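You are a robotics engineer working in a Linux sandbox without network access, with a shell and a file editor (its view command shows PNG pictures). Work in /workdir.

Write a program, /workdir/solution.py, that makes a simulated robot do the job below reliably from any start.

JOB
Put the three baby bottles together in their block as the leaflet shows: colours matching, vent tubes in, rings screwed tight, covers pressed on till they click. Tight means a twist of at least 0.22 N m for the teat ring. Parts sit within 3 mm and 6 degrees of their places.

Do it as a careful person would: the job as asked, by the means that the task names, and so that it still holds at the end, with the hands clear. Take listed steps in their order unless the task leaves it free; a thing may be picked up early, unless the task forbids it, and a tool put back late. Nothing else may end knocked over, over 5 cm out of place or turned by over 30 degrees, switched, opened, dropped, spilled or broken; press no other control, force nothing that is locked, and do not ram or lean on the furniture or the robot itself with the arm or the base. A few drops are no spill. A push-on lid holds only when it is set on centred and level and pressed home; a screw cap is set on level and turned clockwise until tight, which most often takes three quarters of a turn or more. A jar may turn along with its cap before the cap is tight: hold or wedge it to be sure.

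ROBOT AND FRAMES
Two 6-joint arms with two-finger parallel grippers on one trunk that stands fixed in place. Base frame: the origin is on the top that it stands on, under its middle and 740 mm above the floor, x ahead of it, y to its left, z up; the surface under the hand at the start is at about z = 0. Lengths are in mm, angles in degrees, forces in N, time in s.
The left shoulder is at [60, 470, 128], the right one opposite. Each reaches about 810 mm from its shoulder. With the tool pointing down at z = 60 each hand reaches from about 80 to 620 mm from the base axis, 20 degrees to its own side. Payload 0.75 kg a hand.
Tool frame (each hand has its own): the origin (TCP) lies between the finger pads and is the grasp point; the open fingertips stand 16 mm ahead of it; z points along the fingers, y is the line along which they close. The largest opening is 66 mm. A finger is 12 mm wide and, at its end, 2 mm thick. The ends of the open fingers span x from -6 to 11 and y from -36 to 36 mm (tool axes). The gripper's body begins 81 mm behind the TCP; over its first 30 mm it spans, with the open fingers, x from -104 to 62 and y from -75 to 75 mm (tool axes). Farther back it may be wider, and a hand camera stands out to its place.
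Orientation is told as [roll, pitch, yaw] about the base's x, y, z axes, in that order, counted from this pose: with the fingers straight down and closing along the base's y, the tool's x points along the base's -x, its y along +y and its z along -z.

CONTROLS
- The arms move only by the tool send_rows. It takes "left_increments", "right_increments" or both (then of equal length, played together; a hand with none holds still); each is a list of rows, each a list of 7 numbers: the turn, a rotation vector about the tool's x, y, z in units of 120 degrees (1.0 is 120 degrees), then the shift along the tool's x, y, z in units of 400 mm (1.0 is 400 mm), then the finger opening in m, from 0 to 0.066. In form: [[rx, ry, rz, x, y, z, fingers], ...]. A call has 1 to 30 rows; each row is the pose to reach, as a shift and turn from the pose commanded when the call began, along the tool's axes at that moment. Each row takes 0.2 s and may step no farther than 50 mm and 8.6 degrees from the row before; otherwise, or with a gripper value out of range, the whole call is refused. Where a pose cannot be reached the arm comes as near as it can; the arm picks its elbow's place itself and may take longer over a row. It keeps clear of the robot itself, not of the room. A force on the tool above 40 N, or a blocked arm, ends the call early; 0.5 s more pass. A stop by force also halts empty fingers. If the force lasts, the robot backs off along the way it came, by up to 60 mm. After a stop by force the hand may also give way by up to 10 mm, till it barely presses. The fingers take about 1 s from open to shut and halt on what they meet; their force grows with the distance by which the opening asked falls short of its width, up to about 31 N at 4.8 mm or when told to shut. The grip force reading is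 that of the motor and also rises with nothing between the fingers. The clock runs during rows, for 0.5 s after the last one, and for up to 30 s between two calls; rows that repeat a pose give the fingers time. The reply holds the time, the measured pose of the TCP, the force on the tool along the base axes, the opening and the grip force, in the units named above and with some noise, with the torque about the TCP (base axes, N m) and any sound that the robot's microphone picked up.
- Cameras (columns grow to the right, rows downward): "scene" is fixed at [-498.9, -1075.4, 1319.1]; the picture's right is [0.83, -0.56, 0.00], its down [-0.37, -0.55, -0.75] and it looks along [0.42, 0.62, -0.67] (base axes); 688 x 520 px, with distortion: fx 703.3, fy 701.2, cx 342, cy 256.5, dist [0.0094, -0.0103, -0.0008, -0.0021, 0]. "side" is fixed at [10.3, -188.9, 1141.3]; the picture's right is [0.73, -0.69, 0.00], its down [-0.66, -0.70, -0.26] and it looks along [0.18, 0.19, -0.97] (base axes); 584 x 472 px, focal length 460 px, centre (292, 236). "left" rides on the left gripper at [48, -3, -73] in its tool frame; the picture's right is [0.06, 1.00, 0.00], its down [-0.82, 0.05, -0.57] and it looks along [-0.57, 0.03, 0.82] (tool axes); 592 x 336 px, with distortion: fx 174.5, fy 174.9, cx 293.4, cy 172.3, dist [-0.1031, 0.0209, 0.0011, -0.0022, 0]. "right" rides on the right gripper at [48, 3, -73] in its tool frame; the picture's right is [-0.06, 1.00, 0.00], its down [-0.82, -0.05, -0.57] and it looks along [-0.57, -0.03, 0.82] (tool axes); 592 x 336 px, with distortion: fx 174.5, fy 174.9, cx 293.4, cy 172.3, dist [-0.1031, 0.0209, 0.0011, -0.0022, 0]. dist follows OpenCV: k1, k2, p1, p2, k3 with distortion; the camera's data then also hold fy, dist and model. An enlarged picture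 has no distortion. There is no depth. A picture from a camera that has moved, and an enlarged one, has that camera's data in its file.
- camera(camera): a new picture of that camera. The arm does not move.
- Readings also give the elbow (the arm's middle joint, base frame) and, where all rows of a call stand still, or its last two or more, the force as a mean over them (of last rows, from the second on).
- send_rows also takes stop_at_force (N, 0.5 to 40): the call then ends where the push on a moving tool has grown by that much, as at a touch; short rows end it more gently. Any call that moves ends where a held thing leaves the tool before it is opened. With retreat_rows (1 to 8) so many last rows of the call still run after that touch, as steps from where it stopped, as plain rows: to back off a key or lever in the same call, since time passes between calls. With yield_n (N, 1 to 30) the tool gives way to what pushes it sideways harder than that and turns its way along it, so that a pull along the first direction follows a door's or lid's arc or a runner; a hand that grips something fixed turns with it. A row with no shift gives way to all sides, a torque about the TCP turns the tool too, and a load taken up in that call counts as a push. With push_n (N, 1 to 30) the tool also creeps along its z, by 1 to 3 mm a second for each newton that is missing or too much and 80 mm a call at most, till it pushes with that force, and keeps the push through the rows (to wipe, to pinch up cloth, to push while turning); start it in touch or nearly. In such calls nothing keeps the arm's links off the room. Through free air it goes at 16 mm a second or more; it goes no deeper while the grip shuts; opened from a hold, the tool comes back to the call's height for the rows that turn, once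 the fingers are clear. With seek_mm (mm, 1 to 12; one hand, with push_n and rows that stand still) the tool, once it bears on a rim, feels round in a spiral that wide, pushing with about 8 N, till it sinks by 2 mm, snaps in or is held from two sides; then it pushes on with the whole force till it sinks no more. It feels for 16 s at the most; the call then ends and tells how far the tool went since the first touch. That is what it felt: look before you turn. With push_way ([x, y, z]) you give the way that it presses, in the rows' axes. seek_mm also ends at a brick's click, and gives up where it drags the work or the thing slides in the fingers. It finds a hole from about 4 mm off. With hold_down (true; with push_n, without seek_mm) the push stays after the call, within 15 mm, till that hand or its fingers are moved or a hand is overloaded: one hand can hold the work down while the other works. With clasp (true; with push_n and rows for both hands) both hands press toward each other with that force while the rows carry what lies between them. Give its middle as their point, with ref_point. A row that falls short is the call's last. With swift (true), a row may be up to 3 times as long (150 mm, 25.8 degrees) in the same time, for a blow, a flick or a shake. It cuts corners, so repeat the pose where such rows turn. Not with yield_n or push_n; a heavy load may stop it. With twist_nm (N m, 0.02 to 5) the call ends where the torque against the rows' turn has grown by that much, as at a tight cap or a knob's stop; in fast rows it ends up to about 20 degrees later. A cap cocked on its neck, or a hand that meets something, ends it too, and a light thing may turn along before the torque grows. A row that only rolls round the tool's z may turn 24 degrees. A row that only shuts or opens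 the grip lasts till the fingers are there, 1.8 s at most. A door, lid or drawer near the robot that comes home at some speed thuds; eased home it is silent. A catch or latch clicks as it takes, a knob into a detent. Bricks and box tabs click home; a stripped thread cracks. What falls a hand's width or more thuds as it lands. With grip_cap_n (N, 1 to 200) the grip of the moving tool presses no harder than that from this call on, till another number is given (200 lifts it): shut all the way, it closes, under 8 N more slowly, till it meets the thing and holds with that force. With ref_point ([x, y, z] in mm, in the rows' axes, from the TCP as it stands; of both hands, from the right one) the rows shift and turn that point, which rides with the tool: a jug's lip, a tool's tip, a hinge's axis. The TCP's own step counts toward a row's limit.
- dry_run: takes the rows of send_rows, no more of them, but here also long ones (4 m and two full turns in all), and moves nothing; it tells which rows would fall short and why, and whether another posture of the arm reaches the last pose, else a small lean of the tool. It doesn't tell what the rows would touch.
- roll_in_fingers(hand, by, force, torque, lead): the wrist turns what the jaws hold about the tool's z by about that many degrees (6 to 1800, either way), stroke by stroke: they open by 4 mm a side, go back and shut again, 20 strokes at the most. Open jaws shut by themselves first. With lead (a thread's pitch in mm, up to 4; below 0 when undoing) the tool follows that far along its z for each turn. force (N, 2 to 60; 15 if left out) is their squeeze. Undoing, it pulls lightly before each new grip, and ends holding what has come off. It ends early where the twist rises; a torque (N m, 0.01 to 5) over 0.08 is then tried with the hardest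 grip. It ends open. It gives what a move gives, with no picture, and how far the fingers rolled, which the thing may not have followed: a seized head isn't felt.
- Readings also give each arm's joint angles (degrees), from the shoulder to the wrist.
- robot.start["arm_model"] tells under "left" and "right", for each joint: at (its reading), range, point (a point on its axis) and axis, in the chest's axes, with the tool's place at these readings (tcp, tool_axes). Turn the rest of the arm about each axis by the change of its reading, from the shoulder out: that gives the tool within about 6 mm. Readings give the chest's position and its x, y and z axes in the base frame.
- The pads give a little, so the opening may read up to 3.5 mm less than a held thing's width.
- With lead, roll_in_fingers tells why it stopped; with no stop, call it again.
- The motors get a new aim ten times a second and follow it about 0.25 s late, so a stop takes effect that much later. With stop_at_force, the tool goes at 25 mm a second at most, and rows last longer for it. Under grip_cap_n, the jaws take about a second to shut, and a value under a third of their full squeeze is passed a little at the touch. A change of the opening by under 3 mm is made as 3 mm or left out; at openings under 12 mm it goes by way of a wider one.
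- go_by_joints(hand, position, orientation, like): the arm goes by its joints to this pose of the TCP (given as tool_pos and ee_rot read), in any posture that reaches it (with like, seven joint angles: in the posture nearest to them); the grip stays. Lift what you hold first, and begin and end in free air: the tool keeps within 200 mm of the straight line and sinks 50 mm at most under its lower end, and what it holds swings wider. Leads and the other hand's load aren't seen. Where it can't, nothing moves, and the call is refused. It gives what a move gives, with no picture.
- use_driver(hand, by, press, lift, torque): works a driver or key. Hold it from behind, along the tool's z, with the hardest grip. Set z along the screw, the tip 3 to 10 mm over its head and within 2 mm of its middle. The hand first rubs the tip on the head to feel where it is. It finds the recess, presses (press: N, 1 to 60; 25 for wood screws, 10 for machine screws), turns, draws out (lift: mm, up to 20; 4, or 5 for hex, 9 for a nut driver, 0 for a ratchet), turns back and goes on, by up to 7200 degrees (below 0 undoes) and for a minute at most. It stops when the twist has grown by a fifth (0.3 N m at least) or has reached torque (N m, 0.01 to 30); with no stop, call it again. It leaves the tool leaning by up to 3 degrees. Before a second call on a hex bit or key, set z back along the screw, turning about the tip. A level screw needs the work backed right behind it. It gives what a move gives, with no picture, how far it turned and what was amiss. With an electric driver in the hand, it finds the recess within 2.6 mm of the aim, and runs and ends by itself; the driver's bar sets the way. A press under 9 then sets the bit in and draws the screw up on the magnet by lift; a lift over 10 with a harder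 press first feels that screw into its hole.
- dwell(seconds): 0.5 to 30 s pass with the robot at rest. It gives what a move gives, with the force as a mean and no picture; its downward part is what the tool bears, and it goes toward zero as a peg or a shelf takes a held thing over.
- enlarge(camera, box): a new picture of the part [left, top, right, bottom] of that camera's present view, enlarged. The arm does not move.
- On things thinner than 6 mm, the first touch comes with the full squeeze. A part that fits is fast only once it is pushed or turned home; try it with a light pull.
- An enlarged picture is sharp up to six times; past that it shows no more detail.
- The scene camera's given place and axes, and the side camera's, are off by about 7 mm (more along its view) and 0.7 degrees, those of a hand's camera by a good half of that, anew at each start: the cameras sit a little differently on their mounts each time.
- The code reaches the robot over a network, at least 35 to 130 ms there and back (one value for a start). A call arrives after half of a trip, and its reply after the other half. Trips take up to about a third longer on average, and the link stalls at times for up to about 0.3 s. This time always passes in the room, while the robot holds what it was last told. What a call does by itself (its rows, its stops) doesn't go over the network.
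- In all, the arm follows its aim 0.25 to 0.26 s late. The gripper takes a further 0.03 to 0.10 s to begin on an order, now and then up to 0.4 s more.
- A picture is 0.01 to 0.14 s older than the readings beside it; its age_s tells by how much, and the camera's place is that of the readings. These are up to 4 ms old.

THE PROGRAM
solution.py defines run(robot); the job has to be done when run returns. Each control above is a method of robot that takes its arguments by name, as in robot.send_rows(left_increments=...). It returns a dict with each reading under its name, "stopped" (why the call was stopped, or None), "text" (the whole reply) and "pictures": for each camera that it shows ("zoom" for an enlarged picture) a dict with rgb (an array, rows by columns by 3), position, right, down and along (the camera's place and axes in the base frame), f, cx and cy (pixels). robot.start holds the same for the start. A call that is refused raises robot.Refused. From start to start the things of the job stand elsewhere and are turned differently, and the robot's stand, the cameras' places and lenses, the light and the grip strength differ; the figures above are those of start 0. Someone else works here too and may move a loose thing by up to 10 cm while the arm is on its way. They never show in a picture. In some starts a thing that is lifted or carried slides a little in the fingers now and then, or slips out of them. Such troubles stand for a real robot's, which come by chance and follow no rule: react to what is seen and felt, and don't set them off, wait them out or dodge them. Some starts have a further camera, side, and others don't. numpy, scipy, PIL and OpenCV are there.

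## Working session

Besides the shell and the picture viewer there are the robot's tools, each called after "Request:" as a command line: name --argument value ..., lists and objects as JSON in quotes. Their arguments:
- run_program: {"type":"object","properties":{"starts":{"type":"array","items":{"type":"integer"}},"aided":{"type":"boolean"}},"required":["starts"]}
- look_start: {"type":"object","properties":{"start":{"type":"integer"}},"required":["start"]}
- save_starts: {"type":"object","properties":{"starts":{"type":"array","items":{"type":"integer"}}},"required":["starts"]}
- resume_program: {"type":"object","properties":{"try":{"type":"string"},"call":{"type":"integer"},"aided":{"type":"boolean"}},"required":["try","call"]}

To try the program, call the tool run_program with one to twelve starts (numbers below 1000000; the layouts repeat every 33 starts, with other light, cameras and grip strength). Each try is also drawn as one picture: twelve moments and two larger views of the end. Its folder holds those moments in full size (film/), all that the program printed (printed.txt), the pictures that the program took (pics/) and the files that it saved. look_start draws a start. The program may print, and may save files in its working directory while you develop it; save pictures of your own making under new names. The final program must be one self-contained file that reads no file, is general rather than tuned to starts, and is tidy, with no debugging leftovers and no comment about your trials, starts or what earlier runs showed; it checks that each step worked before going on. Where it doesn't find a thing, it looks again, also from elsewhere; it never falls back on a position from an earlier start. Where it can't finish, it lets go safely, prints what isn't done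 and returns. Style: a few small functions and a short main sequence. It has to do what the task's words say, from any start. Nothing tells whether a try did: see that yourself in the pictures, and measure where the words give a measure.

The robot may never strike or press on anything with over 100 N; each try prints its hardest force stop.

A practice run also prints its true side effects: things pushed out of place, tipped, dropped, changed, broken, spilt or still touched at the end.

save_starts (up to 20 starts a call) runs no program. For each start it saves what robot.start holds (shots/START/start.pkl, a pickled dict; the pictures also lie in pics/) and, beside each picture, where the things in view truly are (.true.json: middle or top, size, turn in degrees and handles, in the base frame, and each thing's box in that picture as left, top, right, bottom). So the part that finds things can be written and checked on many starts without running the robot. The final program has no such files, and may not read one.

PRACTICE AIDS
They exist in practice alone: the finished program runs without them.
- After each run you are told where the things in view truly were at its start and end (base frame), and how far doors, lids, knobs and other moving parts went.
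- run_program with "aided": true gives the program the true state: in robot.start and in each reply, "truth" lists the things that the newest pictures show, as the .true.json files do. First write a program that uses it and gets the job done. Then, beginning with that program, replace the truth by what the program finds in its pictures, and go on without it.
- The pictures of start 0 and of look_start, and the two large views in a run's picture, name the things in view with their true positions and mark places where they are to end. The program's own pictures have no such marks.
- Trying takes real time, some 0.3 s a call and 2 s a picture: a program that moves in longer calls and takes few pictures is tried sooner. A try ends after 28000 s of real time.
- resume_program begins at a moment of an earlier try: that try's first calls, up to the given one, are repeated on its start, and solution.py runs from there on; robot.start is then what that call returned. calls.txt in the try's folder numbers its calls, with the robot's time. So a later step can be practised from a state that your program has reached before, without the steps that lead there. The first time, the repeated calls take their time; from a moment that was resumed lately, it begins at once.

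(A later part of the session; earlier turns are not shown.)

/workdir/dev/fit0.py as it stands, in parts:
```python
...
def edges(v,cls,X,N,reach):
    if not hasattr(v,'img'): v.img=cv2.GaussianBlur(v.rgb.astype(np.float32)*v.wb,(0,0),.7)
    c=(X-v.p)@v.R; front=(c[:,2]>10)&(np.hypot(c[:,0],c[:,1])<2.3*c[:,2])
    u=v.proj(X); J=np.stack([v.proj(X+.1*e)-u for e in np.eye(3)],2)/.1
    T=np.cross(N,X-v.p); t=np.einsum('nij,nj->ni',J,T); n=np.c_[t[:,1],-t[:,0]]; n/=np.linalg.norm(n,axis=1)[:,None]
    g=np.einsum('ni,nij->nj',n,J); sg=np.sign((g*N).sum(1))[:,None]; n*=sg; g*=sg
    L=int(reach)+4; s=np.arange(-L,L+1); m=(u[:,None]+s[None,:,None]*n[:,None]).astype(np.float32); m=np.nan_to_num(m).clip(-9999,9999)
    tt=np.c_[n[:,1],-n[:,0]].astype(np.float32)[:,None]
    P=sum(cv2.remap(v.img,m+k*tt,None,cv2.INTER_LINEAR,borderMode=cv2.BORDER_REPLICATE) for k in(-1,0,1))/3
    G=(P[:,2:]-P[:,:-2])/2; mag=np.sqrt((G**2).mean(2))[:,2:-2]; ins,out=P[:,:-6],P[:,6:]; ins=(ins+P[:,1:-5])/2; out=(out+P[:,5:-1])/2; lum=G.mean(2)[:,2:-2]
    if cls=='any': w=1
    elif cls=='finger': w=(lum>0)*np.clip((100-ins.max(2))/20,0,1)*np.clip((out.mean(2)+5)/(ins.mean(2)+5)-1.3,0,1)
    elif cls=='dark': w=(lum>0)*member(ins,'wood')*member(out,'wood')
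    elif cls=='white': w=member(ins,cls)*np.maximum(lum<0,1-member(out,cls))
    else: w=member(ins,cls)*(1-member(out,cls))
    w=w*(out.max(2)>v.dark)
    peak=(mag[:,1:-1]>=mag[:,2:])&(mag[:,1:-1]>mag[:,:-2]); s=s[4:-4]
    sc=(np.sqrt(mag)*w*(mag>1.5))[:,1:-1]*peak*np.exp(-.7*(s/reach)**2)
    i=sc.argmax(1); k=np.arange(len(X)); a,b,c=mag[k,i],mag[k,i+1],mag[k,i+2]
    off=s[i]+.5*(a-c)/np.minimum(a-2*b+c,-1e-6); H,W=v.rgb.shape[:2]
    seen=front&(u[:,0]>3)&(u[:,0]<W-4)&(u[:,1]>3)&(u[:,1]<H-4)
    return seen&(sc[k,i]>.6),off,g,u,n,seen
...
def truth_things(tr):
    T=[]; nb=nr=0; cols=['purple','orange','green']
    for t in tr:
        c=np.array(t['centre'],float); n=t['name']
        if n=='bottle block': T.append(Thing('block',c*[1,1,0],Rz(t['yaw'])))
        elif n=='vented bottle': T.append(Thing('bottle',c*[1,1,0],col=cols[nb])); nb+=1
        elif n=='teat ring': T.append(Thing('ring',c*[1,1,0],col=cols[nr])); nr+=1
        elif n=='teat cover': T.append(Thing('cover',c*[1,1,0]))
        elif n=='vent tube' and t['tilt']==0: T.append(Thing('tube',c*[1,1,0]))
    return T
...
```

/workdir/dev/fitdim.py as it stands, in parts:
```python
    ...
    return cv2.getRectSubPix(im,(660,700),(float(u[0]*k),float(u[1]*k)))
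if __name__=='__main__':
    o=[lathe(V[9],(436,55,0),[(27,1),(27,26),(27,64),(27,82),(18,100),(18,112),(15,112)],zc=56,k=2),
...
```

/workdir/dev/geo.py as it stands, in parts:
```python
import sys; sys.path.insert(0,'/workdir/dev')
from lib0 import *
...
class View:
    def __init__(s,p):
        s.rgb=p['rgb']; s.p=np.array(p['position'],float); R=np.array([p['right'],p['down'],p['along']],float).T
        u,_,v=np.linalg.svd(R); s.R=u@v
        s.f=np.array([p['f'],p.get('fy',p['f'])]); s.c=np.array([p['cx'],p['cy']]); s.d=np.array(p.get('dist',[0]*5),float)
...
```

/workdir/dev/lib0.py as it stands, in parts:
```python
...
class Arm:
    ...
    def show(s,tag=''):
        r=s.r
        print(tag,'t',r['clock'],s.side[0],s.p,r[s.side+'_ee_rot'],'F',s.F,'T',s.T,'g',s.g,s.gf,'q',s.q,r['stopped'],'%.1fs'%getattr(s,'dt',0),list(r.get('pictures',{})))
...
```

View /workdir/v/a.png

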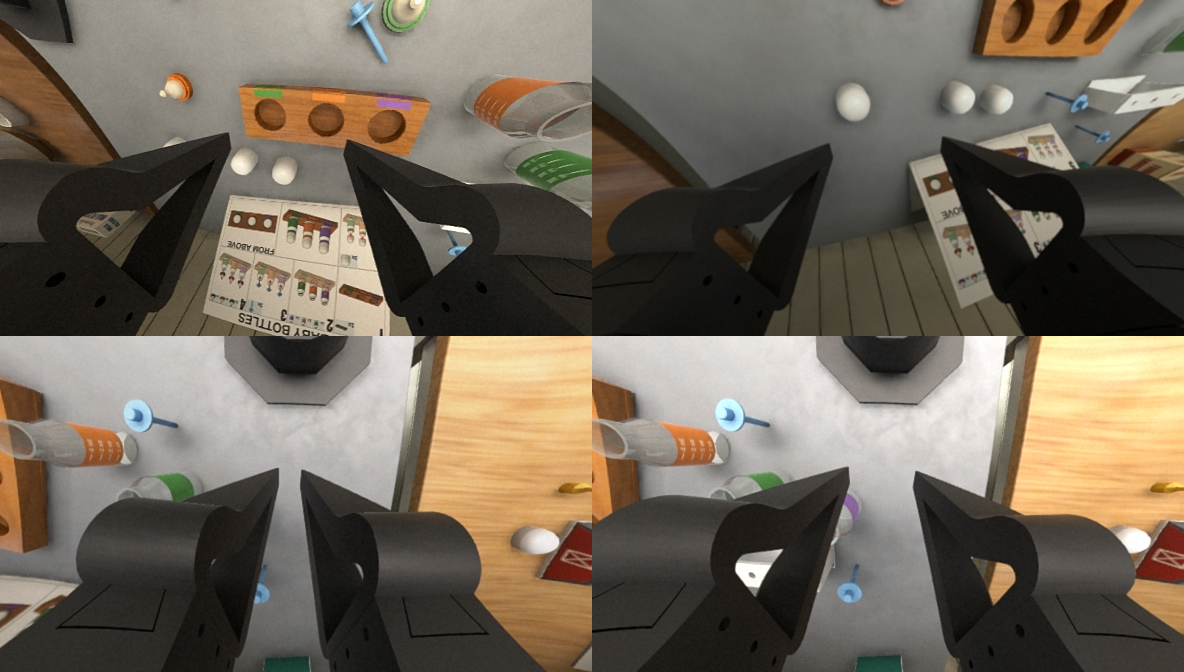

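```bash
mkdir -p /workdir/src; cd /workdir/src; cat > 10_geom.py <<'E'
"""Put three vented baby bottles together in their block.

Lengths are in mm and angles in degrees. A pose is a 4 x 4 matrix. The hand cameras feed one Kalman
filter that holds the poses of all parts together with the errors of both arms.
"""
import cv2
import numpy as np

DEG = np.pi / 180


# ---------------------------------------------------------------- geometry

def pose(shift=(0, 0, 0), turn=(0, 0, 0)):
    """The pose with this origin and this rotation vector."""
    T = np.eye(4)
    T[:3, :3], T[:3, 3] = cv2.Rodrigues(np.multiply(turn, DEG))[0], shift
    return T


def spin(axis, angle):
    """Turns about the x, y or z axis (0, 1, 2), for one angle or an array of them."""
    angle = np.multiply(angle, DEG)
    T = np.zeros(angle.shape + (4, 4))
    i, j = (axis + 1) % 3, (axis + 2) % 3
    T[..., axis, axis] = T[..., 3, 3] = 1
    T[..., i, i] = T[..., j, j] = np.cos(angle)
    T[..., j, i], T[..., i, j] = np.sin(angle), -np.sin(angle)
    return T


def inv(T):
    return np.linalg.inv(T)


def norm(v):
    return np.linalg.norm(v, axis=-1)


def unit(v):
    return v / np.maximum(norm(v), 1e-9)[..., None]


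def carry(T, points):
    return np.asarray(points, float) @ T[:3, :3].T + T[:3, 3]


def rotvec(T):
    return cv2.Rodrigues(np.ascontiguousarray(T[:3, :3]))[0].ravel() / DEG


def nudged(T, step):
    """T shifted by step[:3] and turned about its own origin by step[3:], along the outer axes."""
    moved = pose(turn=step[3:]) @ T
    moved[:3, 3] = T[:3, 3] + step[:3]
    return moved


def step_between(A, B):
    return np.r_[B[:3, 3] - A[:3, 3], rotvec(B[:3, :3] @ A[:3, :3].T)]


def lever(point):
    """Takes a small motion about the base origin to the same motion about this point."""
    x, y, z = np.multiply(point, DEG)
    M = np.eye(6)
    M[:3, 3:] = [[0, z, -y], [-z, 0, x], [y, -x, 0]]
    return M


def aligned(T, axis):
    """T turned about its origin, the shortest way, till its z lies along the axis."""
    across = np.cross(T[:3, 2], axis)
    angle = np.arctan2(norm(across), T[:3, 2] @ axis) / DEG
    return nudged(T, np.r_[0, 0, 0, unit(across) * angle])


def tilt(T):
    return np.arccos(np.clip(T[2, 2], -1, 1)) / DEG


def circle(radius, z, count=48, x=0):
    a = np.linspace(0, 2 * np.pi, count, endpoint=False)
    return np.c_[x + radius * np.cos(a), radius * np.sin(a), np.full(count, z)]


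# ---------------------------------------------------------------- kinematics

UP = np.array([0., 0, 1])
DOWN = np.diag([-1., 1, -1, 1])
UPPER_ARM, FOREARM, HAND = (59.55, 0, 300), 300, 199.7
LINKS = [(np.eye(4), 2), (np.eye(4), 1), (pose(UPPER_ARM, (0, -90, 0)), 1),
         (pose((FOREARM, 0, 0)), 0), (np.eye(4), 1), (np.eye(4), 0)]
TOOL = spin(1, -90) @ DOWN @ pose((0, 0, HAND))


def frames(q):
    """The frames of the six joints and of the tool, seen from the shoulder."""
    T, chain = np.eye(4), []
    for i, (link, axis) in enumerate(LINKS):
        T = T @ link @ spin(axis, q[..., i])
        chain.append(T)
    return chain + [T @ TOOL]


def joints_for(T):
    """The joint angles for tool poses seen from the shoulder; NaN where they are out of reach."""
    x, y, z = np.moveaxis(T[..., :3, 3] - HAND * T[..., :3, 2], -1, 0)
    upper, crook = norm(UPPER_ARM), np.arctan2(UPPER_ARM[0], UPPER_ARM[2])
    cos = (x * x + y * y + z * z - upper ** 2 - FOREARM ** 2) / (2 * upper * FOREARM)
    bend = np.arccos(np.where(np.abs(cos) < 1, cos, np.nan))
    lean = np.arctan2(np.hypot(x, y), z) - np.arctan2(FOREARM * np.sin(bend), upper + FOREARM * cos)
    q = np.array([np.arctan2(y, x), lean - crook, bend + crook]) / DEG
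    M = spin(1, 90 - q[1] - q[2]) @ spin(2, -q[0]) @ T @ inv(TOOL)
    wrist = np.array([np.arctan2(M[..., 1, 0], -M[..., 2, 0]), np.arccos(np.clip(M[..., 0, 0], -1, 1)),
                      np.arctan2(M[..., 0, 1], M[..., 0, 2])]) / DEG
    return np.moveaxis(np.concatenate([q, wrist]), 0, -1)


def joint_axes(q):
    """A point on each joint's axis and its direction, seen from the shoulder."""
    chain = frames(q)
    return (np.array([T[:3, 3] for T in chain[:6]]),
            np.array([T[:3, axis] for T, (_, axis) in zip(chain, LINKS)]))


def gravity_load(q):
    """How strongly the hand's weight turns each joint."""
    points, axes = joint_axes(q)
    return (np.cross(carry(frames(q)[6], (0, 0, -130)) - points, -UP) * axes).sum(1) / 300


# ---------------------------------------------------------------- Kalman filter

class Belief:
    """The joint uncertainty of all estimated poses."""
    SIZE = 400

    def __init__(self):
        self.cov, self.nodes, self.used = np.zeros((self.SIZE, self.SIZE)), [], 0

    def enter(self, node, count):
        self.nodes.append(node)
        self.used += count
        return np.arange(self.used - count, self.used)

    def forget(self, slot, sigma, keep=0.0):
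        """Lets these unknowns drift toward the given spread; with keep=0 they start afresh."""
        self.cov[slot] *= keep
        self.cov[:, slot] *= keep
        self.cov[slot, slot] += np.square(sigma) * (1 - keep ** 2)

    def loosen(self, slot, sigma):
        self.cov[slot, slot] += np.square(sigma)

    def spread(self, node, viewer=None):
        """The covariance of a node's pose, as seen from the viewer or else from the base."""
        rows = node.rows(viewer)
        return rows @ self.cov @ rows.T

    def observe(self, node, viewer, seen, root):
        """Takes in that the viewer saw the node at the pose `seen`; root' root is the information."""
        total = np.zeros(self.SIZE)
        for _ in range(3):
            rows = root @ node.rows(viewer)
            miss = root @ step_between(node.pose(), viewer.pose() @ seen) + rows @ total
            shared = self.cov @ rows.T
            gain = shared @ inv(rows @ shared + np.eye(6))
            step = gain @ miss - total
            total += step
            for each in self.nodes:
                each.nudge(step[each.slot])
        self.cov -= gain @ shared.T
        self.cov = (self.cov + self.cov.T) / 2


class Node:
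    """An estimated pose that rides on a parent node, or on the base if it has none."""

    def __init__(self, belief, parent, local, sigma):
        self.belief, self.slot = belief, belief.enter(self, len(sigma))
        self.attach(parent, local, sigma)

    def attach(self, parent, local, sigma):
        self.parent, self.local = parent, local
        self.belief.forget(self.slot, sigma)

    def outer(self):
        return self.parent.pose() if self.parent else np.eye(4)

    def pose(self):
        return self.outer() @ self.local

    def place(self):
        return self.pose()[:3, 3]

    def nudge(self, step):
        self.local = nudged(self.local, step)

    def own_motions(self):
        return lever(-self.place()) @ np.kron(np.eye(2), self.outer()[:3, :3])

    def motions(self):
        """How each unknown moves this node, about the base origin."""
        J = self.parent.motions() if self.parent else np.zeros((6, Belief.SIZE))
        J[:, self.slot] = self.own_motions()
        return J

    def rows(self, viewer):
        return lever(self.place()) @ (self.motions() - (viewer.motions() if viewer else 0))


class Linkage(Node):
    """An arm's joints, each with an unknown offset and an unknown sag under its load."""

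    def __init__(self, belief, shoulder):
        super().__init__(belief, shoulder, np.eye(4), [.8, .8, .8, 1.8, 1.8, 2, 0, .4, .6, .5, .5, 0])
        self.errors = np.zeros(12)

    def read(self, q, tool):
        self.q, self.load = q, gravity_load(q)
        self.rest = inv(frames(q)[6]) @ tool
        self.nudge(0)

    def error(self, load):
        return self.errors[:6] + self.errors[6:] * load

    def nudge(self, step):
        self.errors += step
        self.true_q = self.q + self.error(self.load)
        self.local = frames(self.true_q)[6] @ self.rest

    def own_motions(self):
        points, axes = joint_axes(self.true_q)
        points, axes = carry(self.outer(), points), axes @ self.outer()[:3, :3].T
        J = np.c_[np.cross(points, axes) * DEG, axes].T
        return np.c_[J, J * self.load]
E
cat > 20_vision.py <<'E'


# ---------------------------------------------------------------- what the parts look like

POCKETS, POCKET_RADIUS, POCKET_FLOOR = (-95, 0, 95), 28.5, 8
BLOCK = (145, 45, 30)

# Colour classes: hue, its tolerance, least saturation.
HUES = dict(green=(112, 35, .25), purple=(275, 35, .22), orange=(22, 16, .45), wood=(27, 16, .42),
            blue=(205, 25, .18), cream=(40, 22, .12))
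COLOURS = ('green', 'orange', 'purple')

# Round parts, as (radius, height) profiles: pieces whose silhouettes show, each with the colour inside.
SILHOUETTES = dict(
    bottle=[('own', [(27.1, 29.5), (27.1, 70.5)])],
    tube=[('blue', [(3.8, 1), (3.8, 70)]), ('blue', [(18, 70.5), (18, 73.2)]),
          ('blue', [(7, 73), (7, 84), (6, 85)])],
    ring=[('own', [(24.8, 0), (24.8, 12)]), ('own', [(21.3, 12), (21.3, 18)]),
          ('cream', [(5, 47), (6, 49.3), (3, 53)])],
    cover=[('white', [(24.6, 0), (24.8, 28), (21.6, 40.3), (12.1, 48.6), (2, 49)])])
# Circles that show as edges: colour outside, radius, height.
RIMS = dict(bottle=[('own', 27.1, 70.5), ('any', 18.5, 112), ('any', 15.7, 112)], ring=[('own', 17, 18)])
# Opaque cylinders: radius, bottom, top.
OPAQUE = dict(bottle=[(27, 29.5, 70.5)], tube=[(4, 0, 70), (18, 70.5, 73), (7, 73, 85)],
              ring=[(24.5, 0, 12), (21, 12, 18), (16.5, 18, 26), (13, 26, 33), (8, 33, 39), (5, 39, 52)],
              cover=[(24.5, 0, 33), (20, 33, 43), (10, 43, 48)])
# One finger in the tool frame, y counted from its pad: edges with their outward side, and its shadow.
FINGER_EDGES = [((8.1, 1.9, 15.9), (14.2, 14.7, -14), (1, .3, .3), 14),
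                ((8.1, -.1, 15.9), (-1.7, -.1, 15.9), (0, -1, .3), 4),
                ((-1.7, -.1, 15.9), (-23.45, 5.9, -45), (-.3, -1, 0), 16)]
FINGER_SHADOW = [(9, 1.5, 17), (15.5, 14, -14), (17.5, 15, -18), (17.5, 90, -18), (-20, 90, -60),
                 (-38, 8, -70), (-23.45, 5, -45), (-1.7, -.7, 17), (9, -.7, 17)]


def corners(half_x, half_y, height):
    return np.array([(x, y, z) for x in (-half_x, half_x) for y in (-half_y, half_y) for z in (0, height)], float)


def silhouette(points, eye):
    along = unit(points.mean(0) - eye)
    right = unit(np.cross(along, (.1, .9, .3)))
    flat = (points - eye) @ np.array([right, np.cross(along, right)]).T / ((points - eye) @ along)[:, None]
    return points[cv2.convexHull(np.float32(flat * 1000), returnPoints=False)[:, 0]]


def along_loop(loop, eye, count):
    """Evenly spaced points on a closed line, and the directions that lead out of it as the eye sees it."""
    closed = np.vstack([loop, loop[:1]])
    way = np.r_[0, np.cumsum(norm(np.diff(closed, axis=0)))]
    at = (np.arange(count) + .5) / count * way[-1] + np.array([[0], [.3], [-.3]])
    points, ahead, behind = np.stack([np.interp(at, way, c, period=way[-1]) for c in closed.T], -1)
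    out = unit(np.cross(ahead - behind, points - eye))
    return points, out * np.sign(((points - loop.mean(0)) * out).sum(1))[:, None]


def finger_outline(gap, eye):
    pieces = []
    for mirror in np.array([(1, 1, 1), (1, -1, 1)]):
        for start, end, side, count in FINGER_EDGES:
            points = (np.linspace(start, end, count + 2)[1:-1] + (0, gap / 2, 0)) * mirror
            out = unit(np.cross(points[1] - points[0], points - eye))
            pieces.append(('finger', points, out * np.sign(out @ (side * mirror))[:, None]))
    return pieces


def outline(thing, eye):
    """The edges that a thing shows to an eye, in its own frame: (colour class, points, outward directions)."""
    if thing.kind == 'fingers':
        return finger_outline(thing.gap, eye)
    if thing.kind == 'block':
        return [('wood', *along_loop(silhouette(corners(*BLOCK), eye), eye, 90))] + [
            ('hole', *along_loop(circle(POCKET_RADIUS, BLOCK[2], x=x), eye, 24)) for x in POCKETS]
    pieces = []
    for colour, profile in SILHOUETTES[thing.kind]:
        loop = silhouette(np.vstack([circle(r, z) for r, z in profile]), eye)
        pieces.append((colour, *along_loop(loop, eye, 40 if np.ptp(loop, axis=0).max() > 25 else 14)))
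    for colour, radius, z in RIMS.get(thing.kind, []):
        points, out = along_loop(circle(radius, z), eye, 24)
        pieces.append((colour, points, -out))
    if thing.kind == 'bottle':
        for i, (colour, points, out) in enumerate(pieces[:2]):
            near = (points[:, :2] @ eye[:2] > 660) | (np.abs(points[:, 2] - 50) < 19.5)
            pieces[i] = colour, points[near], out[near]
    return [(thing.colour if colour == 'own' else colour, points, out) for colour, points, out in pieces]


def blocks_view(kind, T, points, eye):
    """Which of these points a thing of this kind at this pose hides from the eye."""
    start, way = carry(inv(T), points), (eye - points) @ T[:3, :3] + 1e-9
    if kind == 'block':
        box = corners(*np.subtract(BLOCK, 1))
        a, b = (box[0] - start) / way, (box[-1] - start) / way
        return np.maximum(np.minimum(a, b).max(1), 0) < np.maximum(a, b).min(1)
    hidden = np.zeros(len(points), bool)
    closest = -(start[:, :2] * way[:, :2]).sum(1) / (way[:, :2] ** 2).sum(1)
    for radius, bottom, top in OPAQUE.get(kind, []):
        a, b = (bottom + .5 - start[:, 2]) / way[:, 2], (top - .5 - start[:, 2]) / way[:, 2]
        a, b = np.maximum(np.minimum(a, b), 0), np.minimum(np.maximum(a, b), 1)
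        hidden |= (a < b) & (norm(start[:, :2] + np.clip(closest, a, b)[:, None] * way[:, :2]) < radius - 1)
    return hidden


# ---------------------------------------------------------------- pictures

def camera_pose(picture):
    u, _, v = np.linalg.svd(np.transpose([picture['right'], picture['down'], picture['along']]))
    T = pose(picture['position'])
    T[:3, :3] = u @ v
    return T


def white_balance(rgb):
    """The gains that make the commonest near-neutral colour grey."""
    pixels = rgb[::4, ::4].reshape(-1, 3) + 1.
    pixels = pixels[(pixels.mean(1) > 60) & (pixels.max(1) < 245)]
    cast, tint = np.zeros(2), np.log(pixels[:, [0, 2]] / pixels[:, [1]])
    for width in (.25, .15, .1, .06, .06):
        weight = np.exp(-(norm(tint - cast) / width) ** 2 / 2)
        cast = weight @ tint / max(weight.sum(), 1e-9)
    return np.float32(np.exp([-cast[0], 0, -cast[1]]))


def ramp(value, low, high):
    return np.clip((value - low) / (high - low), 0, 1)


class View:
    """A picture, with the lens and the estimated pose of its camera."""

    def __init__(self, picture, camera, gains):
        self.camera, self.maps = camera, {}
        self.focal = np.array([picture['f'], picture.get('fy', picture['f'])])
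        self.centre = np.array([picture['cx'], picture['cy']]) - .5
        self.dist = picture.get('dist', np.zeros(5))
        self.image = cv2.GaussianBlur(picture['rgb'] * gains, (0, 0), .7)
        self.hsv = cv2.split(cv2.cvtColor(self.image, cv2.COLOR_RGB2HSV))
        self.open = np.pad(np.ones(np.subtract(self.image.shape[:2], 8), np.float32), 4)
        self.update()

    def update(self):
        self.T = self.camera.pose()
        self.eye = self.T[:3, 3]

    def lens(self, flat):
        (x, y), (k1, k2, p1, p2, k3) = np.moveaxis(flat, -1, 0), self.dist
        r = x * x + y * y
        scale = 1 + r * (k1 + r * (k2 + r * k3))
        bent = x * scale + 2 * p1 * x * y + p2 * (r + 2 * x * x), y * scale + p1 * (r + 2 * y * y) + 2 * p2 * x * y
        return np.stack(bent, -1) * self.focal + self.centre

    def project(self, points):
        seen = (points - self.eye) @ self.T[:3, :3]
        return self.lens(seen[..., :2] / np.maximum(seen[..., 2:], norm(seen[..., :2])[..., None] / 3 + 1e-6))

    def on_level(self, pixels, z):
        """The points at height z that these pixels show."""
        flat = np.zeros(np.shape(pixels))
        for _ in range(15):
            flat += (pixels - self.lens(flat)) / self.focal
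        rays = np.c_[flat, np.ones(len(flat))] @ self.T[:3, :3].T
        return self.eye + rays * (z - self.eye[2]) / np.minimum(rays[:, 2:], -1e-3)

    def cover_fingers(self, tool, gap):
        shadow = np.add(FINGER_SHADOW, (0, gap / 2, 0))
        shadow = np.linspace(shadow, np.roll(shadow, -1, 0), 8, axis=1).reshape(-1, 3)
        for mirror in (1, -1):
            cv2.fillPoly(self.open, [np.int32(self.project(carry(tool, shadow * (1, mirror, 1))))], 0)
        self.open = cv2.erode(self.open, np.ones((5, 5)))

    def share(self, colour):
        """How far each pixel belongs to a colour class, from 0 to 1."""
        if colour not in self.maps:
            hue, saturation, value = self.hsv
            if colour == 'white':
                self.maps[colour] = ramp(saturation, .25, .17) * ramp(value, 50, 70)
            else:
                middle, width, least = HUES[colour]
                self.maps[colour] = (ramp(np.abs(hue - middle), 1.25 * width, .75 * width)
                                     * ramp(saturation, least - .06, least + .06) * ramp(saturation * value, 8, 16))
        return self.maps[colour]


def sample(image, pixels):
    grid = np.float32(pixels).reshape(len(pixels), -1, 2)
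    return cv2.remap(image, grid, None, cv2.INTER_LINEAR).reshape(pixels.shape[:-1] + image.shape[2:])


# ---------------------------------------------------------------- fitting outlines to edges

SCATTER = np.random.default_rng(0).normal(size=(700, 6))


class Edges:
    """The visible outline of a thing at a trial pose, and the picture's edges across it."""

    def __init__(self, view, thing, T, others, reach):
        pieces = outline(thing, carry(inv(T), view.eye))
        points, out = carry(T, np.vstack([p[1] for p in pieces])), np.vstack([p[2] for p in pieces]) @ T[:3, :3].T
        piece = np.repeat(np.arange(len(pieces)), [len(p[1]) for p in pieces])
        shown = ~blocks_view(thing.kind, T, points, view.eye)
        self.whole = shown.sum()
        for kind, other in others:
            shown &= ~blocks_view(kind, other, points, view.eye)
        shown &= sample(view.open, view.project(points)) > .9
        points, out, self.piece = points[shown], out[shown], piece[shown]
        self.count = len(points)
        if self.count < 8:
            return
        self.pixels = view.project(points)
        slope = (view.project(points[:, None] + .1 * np.eye(3)) - self.pixels[:, None]) / .1
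        tangent = unit(np.einsum('ni,nij->nj', np.cross(out, points - view.eye), slope))
        self.normal = tangent[:, ::-1] * (1, -1)
        self.normal *= np.sign(np.einsum('ni,nij,nj->n', out, slope, self.normal))[:, None]
        pull = np.einsum('nij,nj->ni', slope, self.normal)
        self.rows = np.c_[pull, np.cross(points - T[:3, 3], pull) * DEG]
        self.scale = np.median(norm(pull))
        self.reach = int(reach(self.rows))
        self.scan(view, tangent, np.array([p[0] for p in pieces])[self.piece])

    def scan(self, view, tangent, colours):
        """Scores every pixel on each normal as the edge that is looked for."""
        line = self.pixels[:, None] + np.arange(-self.reach - 3, self.reach + 4)[:, None] * self.normal[:, None]
        rgb = sum(sample(view.image, line + k * tangent[:, None]) for k in (-1, 0, 1)) / 3
        change = (rgb[:, 3:-1] - rgb[:, 1:-3]) / 2
        strength, brighter = norm(change) / 3 ** .5, change.mean(2)[:, 1:-1] > 0
        before, here, after = strength[:, :-2], strength[:, 1:-1], strength[:, 2:]
        inner, outer = (lambda a: (a[:, :-6] + a[:, 1:-5]) / 2), (lambda a: (a[:, 6:] + a[:, 5:-1]) / 2)
        fits = np.ones(here.shape)
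        for colour in set(colours) - {'any'}:
            k = colours == colour
            if colour == 'finger':
                dark, light = inner(rgb[k].max(2)), outer(rgb[k].max(2))
                fits[k] = brighter[k] * ramp(dark, 100, 80) * ramp((light + 5) / (dark + 5), 1.3, 2.3)
                continue
            share = sample(view.share('wood' if colour == 'hole' else colour), line[k])
            beyond = {'hole': brighter[k] * outer(share), 'white': np.maximum(~brighter[k], 1 - outer(share))}
            fits[k] = inner(share) * beyond.get(colour, 1 - outer(share))
        self.offsets = np.arange(-self.reach, self.reach + 1) + (before - after) / np.minimum(
            2 * (before - 2 * here + after), -1e-6)
        self.score = fits * ((here >= after) & (here > before)) * ramp(np.sqrt(here), 1, 3.5) * (
            outer(rgb.max(2)) > 30)

    def search(self, spread):
        """The step, among many drawn from this spread, that brings the outline onto the most edges."""
        root, best = np.linalg.cholesky(spread), np.zeros(6)
        for width, blur in ((1.4, 3), (.5, 1.8), (.2, 1.1)):
            gaps = np.arange(self.score.shape[1])[:, None] - np.arange(self.score.shape[1])
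            field = np.pad((self.score[:, None] * np.exp(-(gaps / blur) ** 2 / 2)).max(2), ((0, 0), (1, 1)))
            trials = best + width * SCATTER
            at = np.clip(np.rint(trials @ (self.rows @ root).T).astype(int) + self.reach + 1, 0, field.shape[1] - 1)
            best = trials[np.argmax(field[np.arange(self.count), at].sum(1) - .3 * (trials ** 2).sum(1))]
        return root @ best

    def refine(self, step, prior, so_far):
        """Robust least squares from this step on; leaves the information and the share of edges met."""
        slack = .45 + .12 * self.scale
        bias = np.c_[np.eye(self.piece.max() + 1)[self.piece] * (.25 + .2 * self.scale),
                     self.normal * (.12 + .1 * self.scale)]
        rows, fitted = np.c_[self.rows, bias], np.r_[step, np.zeros(bias.shape[1])]
        stiff, start = np.eye(len(fitted)), np.r_[so_far, np.zeros(bias.shape[1])]
        stiff[:6, :6] = prior
        for width in slack * np.array([3, 2.2, 1.6, 1.6]):
            miss = self.offsets - (rows @ fitted)[:, None]
            vote = self.score * np.exp(-(miss / width) ** 2 / 2)
            pick = np.arange(self.count), vote.argmax(1)
            weight = np.sqrt(self.score[pick]) * np.exp(-(miss[pick] / width) ** 2 / 2)
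            info = rows.T @ (rows * weight[:, None]) / slack ** 2
            pull = rows.T @ (weight * np.where(weight > 0, self.offsets[pick], 0)) / slack ** 2
            fitted = np.linalg.solve(info + stiff, pull - stiff @ start)
        self.weight = weight
        shed = np.c_[np.eye(6), -info[:6, 6:] @ inv(info[6:, 6:] + stiff[6:, 6:])]
        self.info, self.pull = shed @ info[:, :6], shed @ pull
        return fitted[:6]


class Fit:
    """A thing's pose as one picture shows it, looked for within a spread round a guess."""

    def __init__(self, view, thing, guess, spread, others):
        spread = spread + np.diag([.2, .2, .2, .1, .1, .1]) ** 2
        wide = lambda rows: np.clip(3.5 * np.sqrt(((rows @ spread) * rows).sum(1).max()) + 3, 4, 30)
        self.T, self.met, self.share = guess, 0, 0
        for reach in (wide, lambda rows: 5, lambda rows: 4):
            self.edges = edges = Edges(view, thing, self.T, others, reach)
            self.count = edges.count
            if edges.count < 8:
                return
            step = edges.search(spread) if reach is wide else np.zeros(6)
            step = edges.refine(step, inv(spread), step_between(guess, self.T))
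            before, self.T = self.T, nudged(self.T, step)
        self.met, self.share = edges.weight.sum(), edges.weight.mean()
        off = step_between(guess, self.T)
        self.surprise = np.sqrt(off @ inv(spread) @ off)
        values, vectors = np.linalg.eigh(edges.info)
        self.root = (vectors * np.sqrt(np.maximum(values, 0))).T
        weak = inv(spread) * .01
        self.seen = inv(view.T) @ nudged(before, np.linalg.solve(edges.info + weak, edges.pull + weak @ step))
E
cat > 30_arm.py <<'E'


# ---------------------------------------------------------------- arms

OPEN = 66
JOINT_SIGNS = dict(left=np.array([-1, 1, 1, -1, 1, -1]), right=np.ones(6))
SAG = np.array([0, -.6, -.65, 0, -1.3, 0])
FRICTION = np.array([.23, .5, .5, .15, .15, .3])
WOBBLE = np.array([.45, .45, .45, .08, .08, .08])


def euler_pose(position, angles):
    roll, pitch, yaw = angles
    return pose(position) @ spin(2, yaw) @ spin(1, pitch) @ spin(0, roll) @ DOWN


class Arm:
    """One arm: its readings, the estimate of where its tool and camera truly are, and its motions."""

    def __init__(self, robot, belief, side):
        self.robot, self.belief, self.side = robot, belief, side
        self.origin = pose(np.add(robot.start['arm_model'][side]['point'][1], robot.start['chest position']))
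        self.shoulder = Node(belief, None, self.origin, [4, 3, 3, .3, .3, 0])
        self.linkage = Linkage(belief, self.shoulder)
        self.tool = Node(belief, self.linkage, np.eye(4), WOBBLE)
        self.q = None
        self.take(robot.start)
        self.mount = inv(self.read) @ camera_pose(robot.start['pictures'][side])
        self.camera = Node(belief, self.tool, self.mount, [3, 3, 4.5, .35, .35, .45])
        self.gains = white_balance(robot.start['pictures'][side]['rgb'])
        self.opening, self.held = OPEN, None
        self.aim = self.q + SAG * gravity_load(self.q)

    def take(self, reply):
        """Takes in the readings of a reply."""
        side = self.side
        self.reply, self.gap, self.force = reply, reply[side + '_finger_gap'], np.array(reply[side + '_wrist_force'])
        q = np.delete(reply[side + '_joint angles'], 2) * JOINT_SIGNS[side]
        if self.q is not None:
            keep = np.exp(-norm(q - self.q) / 40)
            self.belief.forget(self.tool.slot, WOBBLE, keep)
            self.tool.local = nudged(np.eye(4), keep * step_between(np.eye(4), self.tool.local))
        self.q = q
        self.stand_at(euler_pose(reply[side + '_tool_pos'], reply[side + '_ee_rot']))

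    def stand_at(self, read):
        self.read = read
        self.linkage.read(self.q, inv(self.origin) @ read)

    def joints(self, T):
        """The joint readings at which the tool truly has these poses."""
        q = joints_for(inv(self.shoulder.local) @ T @ inv(self.tool.local))
        return q - self.linkage.error(self.linkage.load)

    def send(self, aims, **options):
        """Runs through these commanded joint angles, one row each."""
        for first in range(0, len(aims), 30):
            part = np.array(aims[first:first + 30])
            steps = inv(frames(self.aim)[6]) @ frames(part)[6]
            rows = [[*rotvec(T) / 120, *T[:3, 3] / 400, self.opening / 1000] for T in steps]
            reply = self.robot.send_rows(**{self.side + '_increments': np.array(rows).tolist()}, **options)
            self.aim = part[-1]
            self.take(reply)
            if reply['stopped']:
                self.aim = self.q + SAG * gravity_load(self.q)
                break
        return reply
E
cat > ../build.sh <<'E'
#!/bin/bash
cd /workdir; cat src/[0-9]*.py > dev/core.py
E
chmod +x ../build.sh; ../build.sh; cd ..
cat > dev/t1.py <<'E'
import sys; sys.path.insert(0,'/workdir/dev')
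from core import *
import pickle,time
np.set_printoptions(precision=1,suppress=True,linewidth=200)
class Thing(Node):
    def __init__(s,b,kind,colour,T,sig): s.kind,s.colour=kind,colour; super().__init__(b,None,T,sig)
def truth_things(b,tr,sig=.4,noise=0):
    T=[]; nb=nr=0; cols=['purple','orange','green']
    for t in tr:
        c=np.array(t['centre'],float)*[1,1,0]; n=t['name']; s=[sig,sig,.2,.1,.1,0]; c0=c.copy(); c[:2]+=np.random.normal(size=2)*noise
        if n=='bottle block': T.append(Thing(b,'block',None,pose(c,(0,0,t['yaw'])),s[:5]+[.5]))
        elif n=='vented bottle': T.append(Thing(b,'bottle',cols[nb],pose(c),s)); nb+=1
        elif n=='teat ring': T.append(Thing(b,'ring',cols[nr],pose(c),s)); nr+=1
        elif n=='teat cover': T.append(Thing(b,'cover',None,pose(c),s))
        elif n=='vent tube' and t['tilt']==0: T.append(Thing(b,'tube',None,pose(c),s[:3]+[1,1,0]))
        else: continue
        T[-1].true=c0
    return T
def overlay(view,fits,k=2):
    im=np.clip(view.image[:,:,::-1],0,255)*(.6+.4*view.open[:,:,None]); im=cv2.resize(im.astype(np.uint8),None,fx=k,fy=k,interpolation=cv2.INTER_CUBIC)
    for f in fits:
        if f.count>=8:
            for u,w in zip(f.edges.pixels,f.edges.weight): cv2.circle(im,tuple(np.int32(((u+.5)*k-.5)*16)),14,(0,255,255) if w>.4 else (0,0,255),-1,cv2.LINE_AA,4)
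            cv2.putText(im,'%.2f'%f.share,tuple(np.int32(f.edges.pixels.max(0)*k)),0,.4,(255,255,0),1)
    return im
if __name__=='__main__':
    st,data,LOG=pickle.load(open(f'runs/005_start{sys.argv[1]}/data.pkl','rb'))
    rb=type('R',(),dict(start=st)); b=Belief(); arms={s:Arm(rb,b,s) for s in('left','right')}; things=truth_things(b,st['truth'],2,1.5)
    for a in arms.values():
        a.fingers=Node(b,a.tool,np.eye(4),[.15,.15,.15,.05,.05,.05]); a.fingers.kind='fingers'
    for n,d in enumerate(data):
        t0=time.time(); a=arms[d['side']]; a.take(d['r']); a.stand_at(camera_pose(d['pic'])@inv(a.mount)); v=View(d['pic'],a.camera,a.gains); a.fingers.gap=a.gap; fits=[]; c0=a.camera.pose(); s0=np.sqrt(np.diag(b.spread(a.camera)))
        f=Fit(v,a.fingers,a.fingers.pose(),b.spread(a.fingers,a.camera),[]); fits.append(f)
        if f.share>.5: b.observe(a.fingers,a.camera,f.seen,f.root); v.update()
        v.cover_fingers(a.tool.pose(),a.gap); txt=''
        for t in things:
            f=Fit(v,t,t.pose(),b.spread(t,a.camera),[(o.kind,o.pose()) for o in things if o is not t]); fits.append(f)
            if f.count>=8: txt+=' %s%d'%(t.kind[:2],f.share*100)
            if f.share>.5 and f.met>15 and f.surprise<5: b.observe(t,a.camera,f.seen,f.root); v.update()
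        if n%24<5 or n%6==0: print(n,'%.1fs'%(time.time()-t0),'f%d'%(fits[0].share*100),txt,step_between(c0,a.camera.pose()),s0[:3])
        if n in(3,30): cv2.imwrite(f'v/o{n}.png',overlay(v,fits))
    for a in arms.values(): print(a.linkage.errors,step_between(a.mount,a.camera.local),step_between(a.origin,a.shoulder.local))
    print(np.array([t.place()-t.true for t in things]).T)
E
python3 dev/t1.py 5
```

```text
0 0.5s f96  bl97 bo51 tu79 bo56 co77 ri56 [ 4.5  1.   4.2  1.   1.2 -0.3] [7.3 6.8 7.7]
1 0.1s f96  bl96 tu64 co88 ri61 co90 [ 0.1 -0.1  0.9 -0.2  0.   0. ] [2.8 2.2 2.2]
2 0.2s f99  bl86 tu49 bo81 tu80 co83 ri59 co67 ri52 co85 [ 0.3  0.1  0.7  0.   0.2 -0.1] [1.3 1.1 1.1]
3 0.2s f99  bl83 bo67 bo91 co94 ri68 ri70 co93 [ 1.4  0.6  0.1 -0.3  0.4 -0. ] [1.3 1.3 0.9]
4 0.1s f93  bl80 bo98 tu71 bo36 tu69 bo57 co84 [-0.5  0.5  0.4 -0.   0.2 -0. ] [1.1 1.1 0.7]
6 0.2s f99  bl82 bo73 tu67 bo65 ri49 co94 ri61 ri65 co91 [-0.3  0.2 -0.6 -0.1  0.   0. ] [1.  1.1 0.7]
12 0.1s f98  bl91 ri52 co96 ri95 co83 co83 [ 0.1 -0.5 -0.2 -0.  -0.1 -0. ] [0.8 0.8 0.5]
18 0.2s f97  bl86 tu74 ri65 co82 ri64 co85 co97 [ 0.6 -0.1  0.5  0.   0.1  0. ] [0.8 0.9 0.5]
24 0.2s f99  bl84 bo63 tu57 bo56 tu62 bo72 co64 ri66 co91 ri30 co65 [ 2.4 -7.4  4.5 -0.5  1.3  0. ] [7.6 7.2 9. ]
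25 0.1s f98  bl82 co65 ri79 co78 ri39 co75 [ 0.1 -0.  -0.1  0.   0.2  0.1] [1.7 1.1 1.4]
26 0.1s f99  bl85 ri76 co96 co77 [-0.  -0.5  1.2  0.3 -0.1 -0.1] [1.4 1.1 1.6]
27 0.2s f92  bl67 tu59 tu73 bo54 co79 ri59 co85 [ 2.3  2.7  0.  -0.4  0.4 -0. ] [1.5 1.2 1.1]
28 0.1s f98  ri50 co62 ri67 co85 co58 [ 0.3  0.2 -0.4  0.   0.1 -0.1] [1.2 0.9 0.9]
30 0.1s f99  bl90 tu66 tu76 co72 co96 co74 [ 0.4 -0.4  0.2 -0.   0.1 -0.1] [1.2 0.9 0.7]
36 0.2s f96  bl85 bo97 bo68 co87 ri67 ri52 co96 [ 0.7  0.5  0.5 -0.   0.   0. ] [0.9 0.8 0.6]
42 0.2s f97  bl82 bo60 tu51 bo58 tu62 bo67 co71 ri91 co94 ri31 co66 [ 0.2  0.1  0.  -0.1  0.  -0. ] [1.1 0.7 0.6]
[ 0.1  0.4 -0.5  0.2  1.4  0.5  0.  -0.1 -0.2  0.1  0.1  0. ] [-0.9  1.9 -1.2 -0.3  0.3 -0.2] [ 1.3 -1.5  1.  -0.1  0.6  0. ]
[-0.2 -0.9  0.3  0.8  1.  -0.7  0.   0.1  0.1  0.1  0.   0. ] [ 2.4 -0.2 -4.4 -0.1  0.3  0.2] [ 6.  -1.3  2.4 -0.2  0.6 -0. ]
[[-0.6 -0.8  0.6 -1.2  0.1 -1.2  0.1  0.2 -0.4  0.7 -0.7  0.3]
 [-0.4  0.2  0.  -0.7 -0.4 -0.2 -1.3 -0.8 -0.6 -0.5 -0.3 -0.2]
 [-0.4  0.1 -0.2  0.3  0.4 -0.1  0.   0.  -0.5  0.4 -0.2  0.1]]
```

```bash
cd /workdir; ls src dev; python3 dev/t1.py 23 | tail -8; python3 dev/t1.py 4 | cut -c1-170
```

```text
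dev:
__pycache__
ba.py
cal1.py
cal2.py
core.py
fing.py
fit0.py
fitdim.py
fric.py
fric2.py
geo.py
lib0.py
summ.py
t1.py

src:
10_geom.py
20_vision.py
30_arm.py
30 0.2s f81  bl77 bo65 tu26 tu68 bo61 co92 ri56 co93 co92 [ 0.2  0.6  0.3 -0.   0.1 -0. ] [1.1 0.9 0.6]
36 0.2s f93  bl73 bo59 bo63 tu67 ri54 co90 ri62 [-0.4 -0.  -0.4  0.  -0.1 -0.1] [0.9 0.8 0.6]
42 0.2s f92  bl83 bo51 tu0 bo67 tu46 bo57 tu34 ri61 co53 ri56 co84 co94 [-0.2 -0.7  0.1  0.1  0.   0. ] [0.9 0.7 0.5]
[ 0.3 -0.2  0.6 -1.2 -1.3  2.3  0.  -0.  -0.1  0.2  0.1  0. ] [-2.9  3.   0.5 -0.1 -0.1 -0.1] [-2.2  2.7  2.3 -0.1  0.3  0. ]
[-0.9 -0.3  0.4  2.5 -0.7  0.8  0.  -0.1 -0.2 -0.  -0.1  0. ] [ 0.1  1.4 -2.6  0.1  0.2  0.1] [-2.5 -2.3  0.8  0.1  0.3 -0. ]
[[-1.   0.5  0.9 -0.   0.4 -0.4 -0.2 -0.8 -0.9 -1.5 -0.5 -0.9 -1. ]
 [ 0.   0.8  0.  -0.1 -0.3  0.2  0.5 -0.3 -0.2 -1.1 -0.6 -0.2 -0.9]
 [-0.3 -0.3 -0.1 -0.   0.2 -0.1  0.5 -0.3  0.5 -0.4  0.3 -0.1  0.2]]
0 0.1s f99  bo59 bo46 [ 2.4 -2.2 -1.8 -0.8 -1.1  0.1] [7.3 6.8 7.8]
1 0.1s f98  bl84 tu88 bo59 ri96 co72 [ 0.1  5.   0.6 -0.2  0.7 -0.2] [3.9 3.6 4. ]
2 0.2s f96  bl86 bo69 tu66 bo61 tu73 bo54 ri47 co69 ri58 co77 ri58 co70 [-1.7 -1.  -0.9 -0.4 -0.3  0.3] [1.8 1.3 1.6]
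3 0.2s f96  bl87 bo64 bo56 tu75 bo61 ri56 co89 ri61 co82 co85 [-0.9 -1.4 -0.6 -0.1  0.1 -0.1] [1.3 1.3 1. ]
4 0.1s f98  bo70 bo56 [-0.8 -1.  -0.4 -0.1  0.1 -0. ] [1.2 1.1 0.7]
6 0.2s f95  bl69 bo75 bo59 tu75 bo66 ri52 ri53 co80 [-0.4 -0.2 -0.3 -0.   0.   0. ] [1.  1.1 0.8]
12 0.2s f97  bl84 tu70 bo64 ri61 co77 ri62 co88 ri58 co73 [ 0.5 -0.6  0.   0.  -0.1 -0. ] [0.9 0.8 0.5]
18 0.2s f97  bl69 bo74 bo96 ri59 co89 ri53 co91 ri56 co76 [-0.  -0.6  0.1  0.1  0.   0. ] [0.9 0.9 0.5]
24 0.2s f97  bl88 bo65 tu47 bo57 tu72 bo45 ri58 co97 co76 [ 3.9 -9.2  9.8 -1.1  1.9  2.7] [7.6 7.2 9. ]
25 0.1s f98  bl82 tu78 bo39 ri52 co91 co80 ri59 [ 1.5  0.   1.2 -0.   0.3  0.1] [1.6 1.1 1.3]
26 0.1s f98  bl91 ri50 co95 ri59 co72 ri62 co69 [ 0.3 -0.4  0.4  0.   0.1  0. ] [1.1 1.  1.2]
27 0.1s f97  bl74 tu38 tu68 bo66 co97 [-0.9 -1.2  0.4  0.1 -0.2 -0.1] [1.2 1.2 1. ]
28 0.2s f94  bl58 tu78 bo49 ri57 co94 ri55 co70 ri60 co83 [ 0.4 -0.1 -0.3  0.2 -0.   0. ] [1.  0.9 0.8]
30 0.2s f94  bl75 bo58 tu71 bo56 tu76 bo51 ri60 co99 ri52 co77 ri59 co89 [-0.   0.4 -0.   0.1 -0.1 -0.1] [1.  0.9 0.6]
36 0.2s f96  bl86 bo63 bo72 tu61 bo60 ri63 co85 ri61 co98 co80 [-0.6  0.  -0.4 -0.  -0.1  0.1] [0.9 0.8 0.6]
42 0.2s f90  bl92 bo46 tu35 bo57 tu75 bo54 ri53 co99 co72 [-0.1 -0.2 -0.5  0.  -0.1  0. ] [0.9 0.8 0.5]
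[ 0.4 -0.5  0.2 -1.7 -1.3  1.   0.   0.1  0.2 -0.  -0.2  0. ] [-1.2  2.1  1.9 -0.3 -0.  -0.1] [-1.3  1.  -0.7 -0.2  0.1  0. ]
[-0.7 -0.2  0.3  1.5  2.1 -3.3  0.  -0.1 -0.1  0.1 -0.2  0. ] [  3.9  -0.6 -10.9   0.3  -0.1  -0.3] [ 6.6 -1.2  0.6 -0.1  0.1 -0. ]
[[-0.8 -0.1  1.3  0.4  0.2 -0.8 -1.2 -1.3 -2.  -0.7 -1.2 -2.3]
 [-0.2  0.7  0.3  0.6 -0.6 -0.7 -0.3  0.  -0.2 -0.5 -0.6 -1.3]
 [-0.5 -0.   0.  -0.2  0.8 -0.  -0.3  0.4 -0.3  0.2 -0.5  0.5]]
```

View /workdir/v/o3.png

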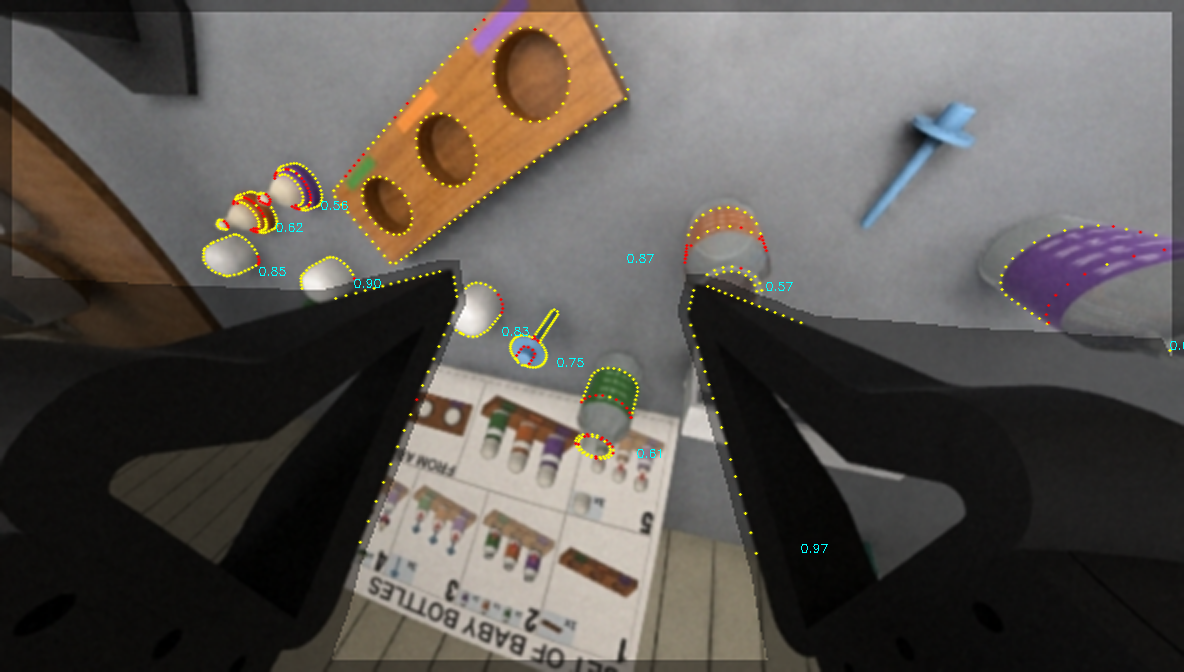

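```bash
cd /workdir; cat > dev/t2.py <<'E'
from t1 import *
ims=[]
for s in(4,5,23):
    st,data,LOG=pickle.load(open(f'runs/005_start{s}/data.pkl','rb'))
    rb=type('R',(),dict(start=st)); b=Belief(); arms={s:Arm(rb,b,s) for s in('left','right')}; things=truth_things(b,st['truth'],.4); cand=[]
    for a in arms.values():
        a.fingers=Node(b,a.tool,np.eye(4),[.15,.15,.15,.05,.05,.05]); a.fingers.kind='fingers'
    for n,d in enumerate(data[:24]):
        a=arms[d['side']]; a.take(d['r']); a.stand_at(camera_pose(d['pic'])@inv(a.mount))
        for key in('pic','zoom'):
            v=View(d[key],a.camera,a.gains); a.fingers.gap=a.gap
            f=Fit(v,a.fingers,a.fingers.pose(),b.spread(a.fingers,a.camera),[])
            if f.share>.5: b.observe(a.fingers,a.camera,f.seen,f.root); v.update()
            v.cover_fingers(a.tool.pose(),a.gap)
            for t in things:
                f=Fit(v,t,t.pose(),b.spread(t,a.camera),[(o.kind,o.pose()) for o in things if o is not t])
                if f.share>.5 and f.met>15 and f.surprise<5:
                    b.observe(t,a.camera,f.seen,f.root); v.update()
                    if t.kind=='bottle' and f.count>.95*f.edges.whole and n>2:
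                        lo,hi=f.edges.pixels.min(0),f.edges.pixels.max(0); c=(lo+hi)/2; h=(hi-lo).max()*.7; k=150/h
                        im=cv2.warpAffine(np.clip(v.image[:,:,::-1],0,255).astype(np.uint8),np.array([[k,0,150-k*c[0]],[0,k,150-k*c[1]]]),(300,300),flags=cv2.INTER_CUBIC)
                        for u,w in zip(f.edges.pixels,f.edges.weight): cv2.circle(im,tuple(np.int32(((u-c)*k+150)*16)),12,(0,255,255) if w>.4 else (0,0,255),-1,cv2.LINE_AA,4)
                        cand.append((h,im))
    cand.sort(key=lambda x:-x[0]); ims.append(np.hstack([c[1] for c in cand[:4]]))
cv2.imwrite('v/a.png',np.vstack(ims))
E
python3 dev/t2.py
```

```text
(no output)
```

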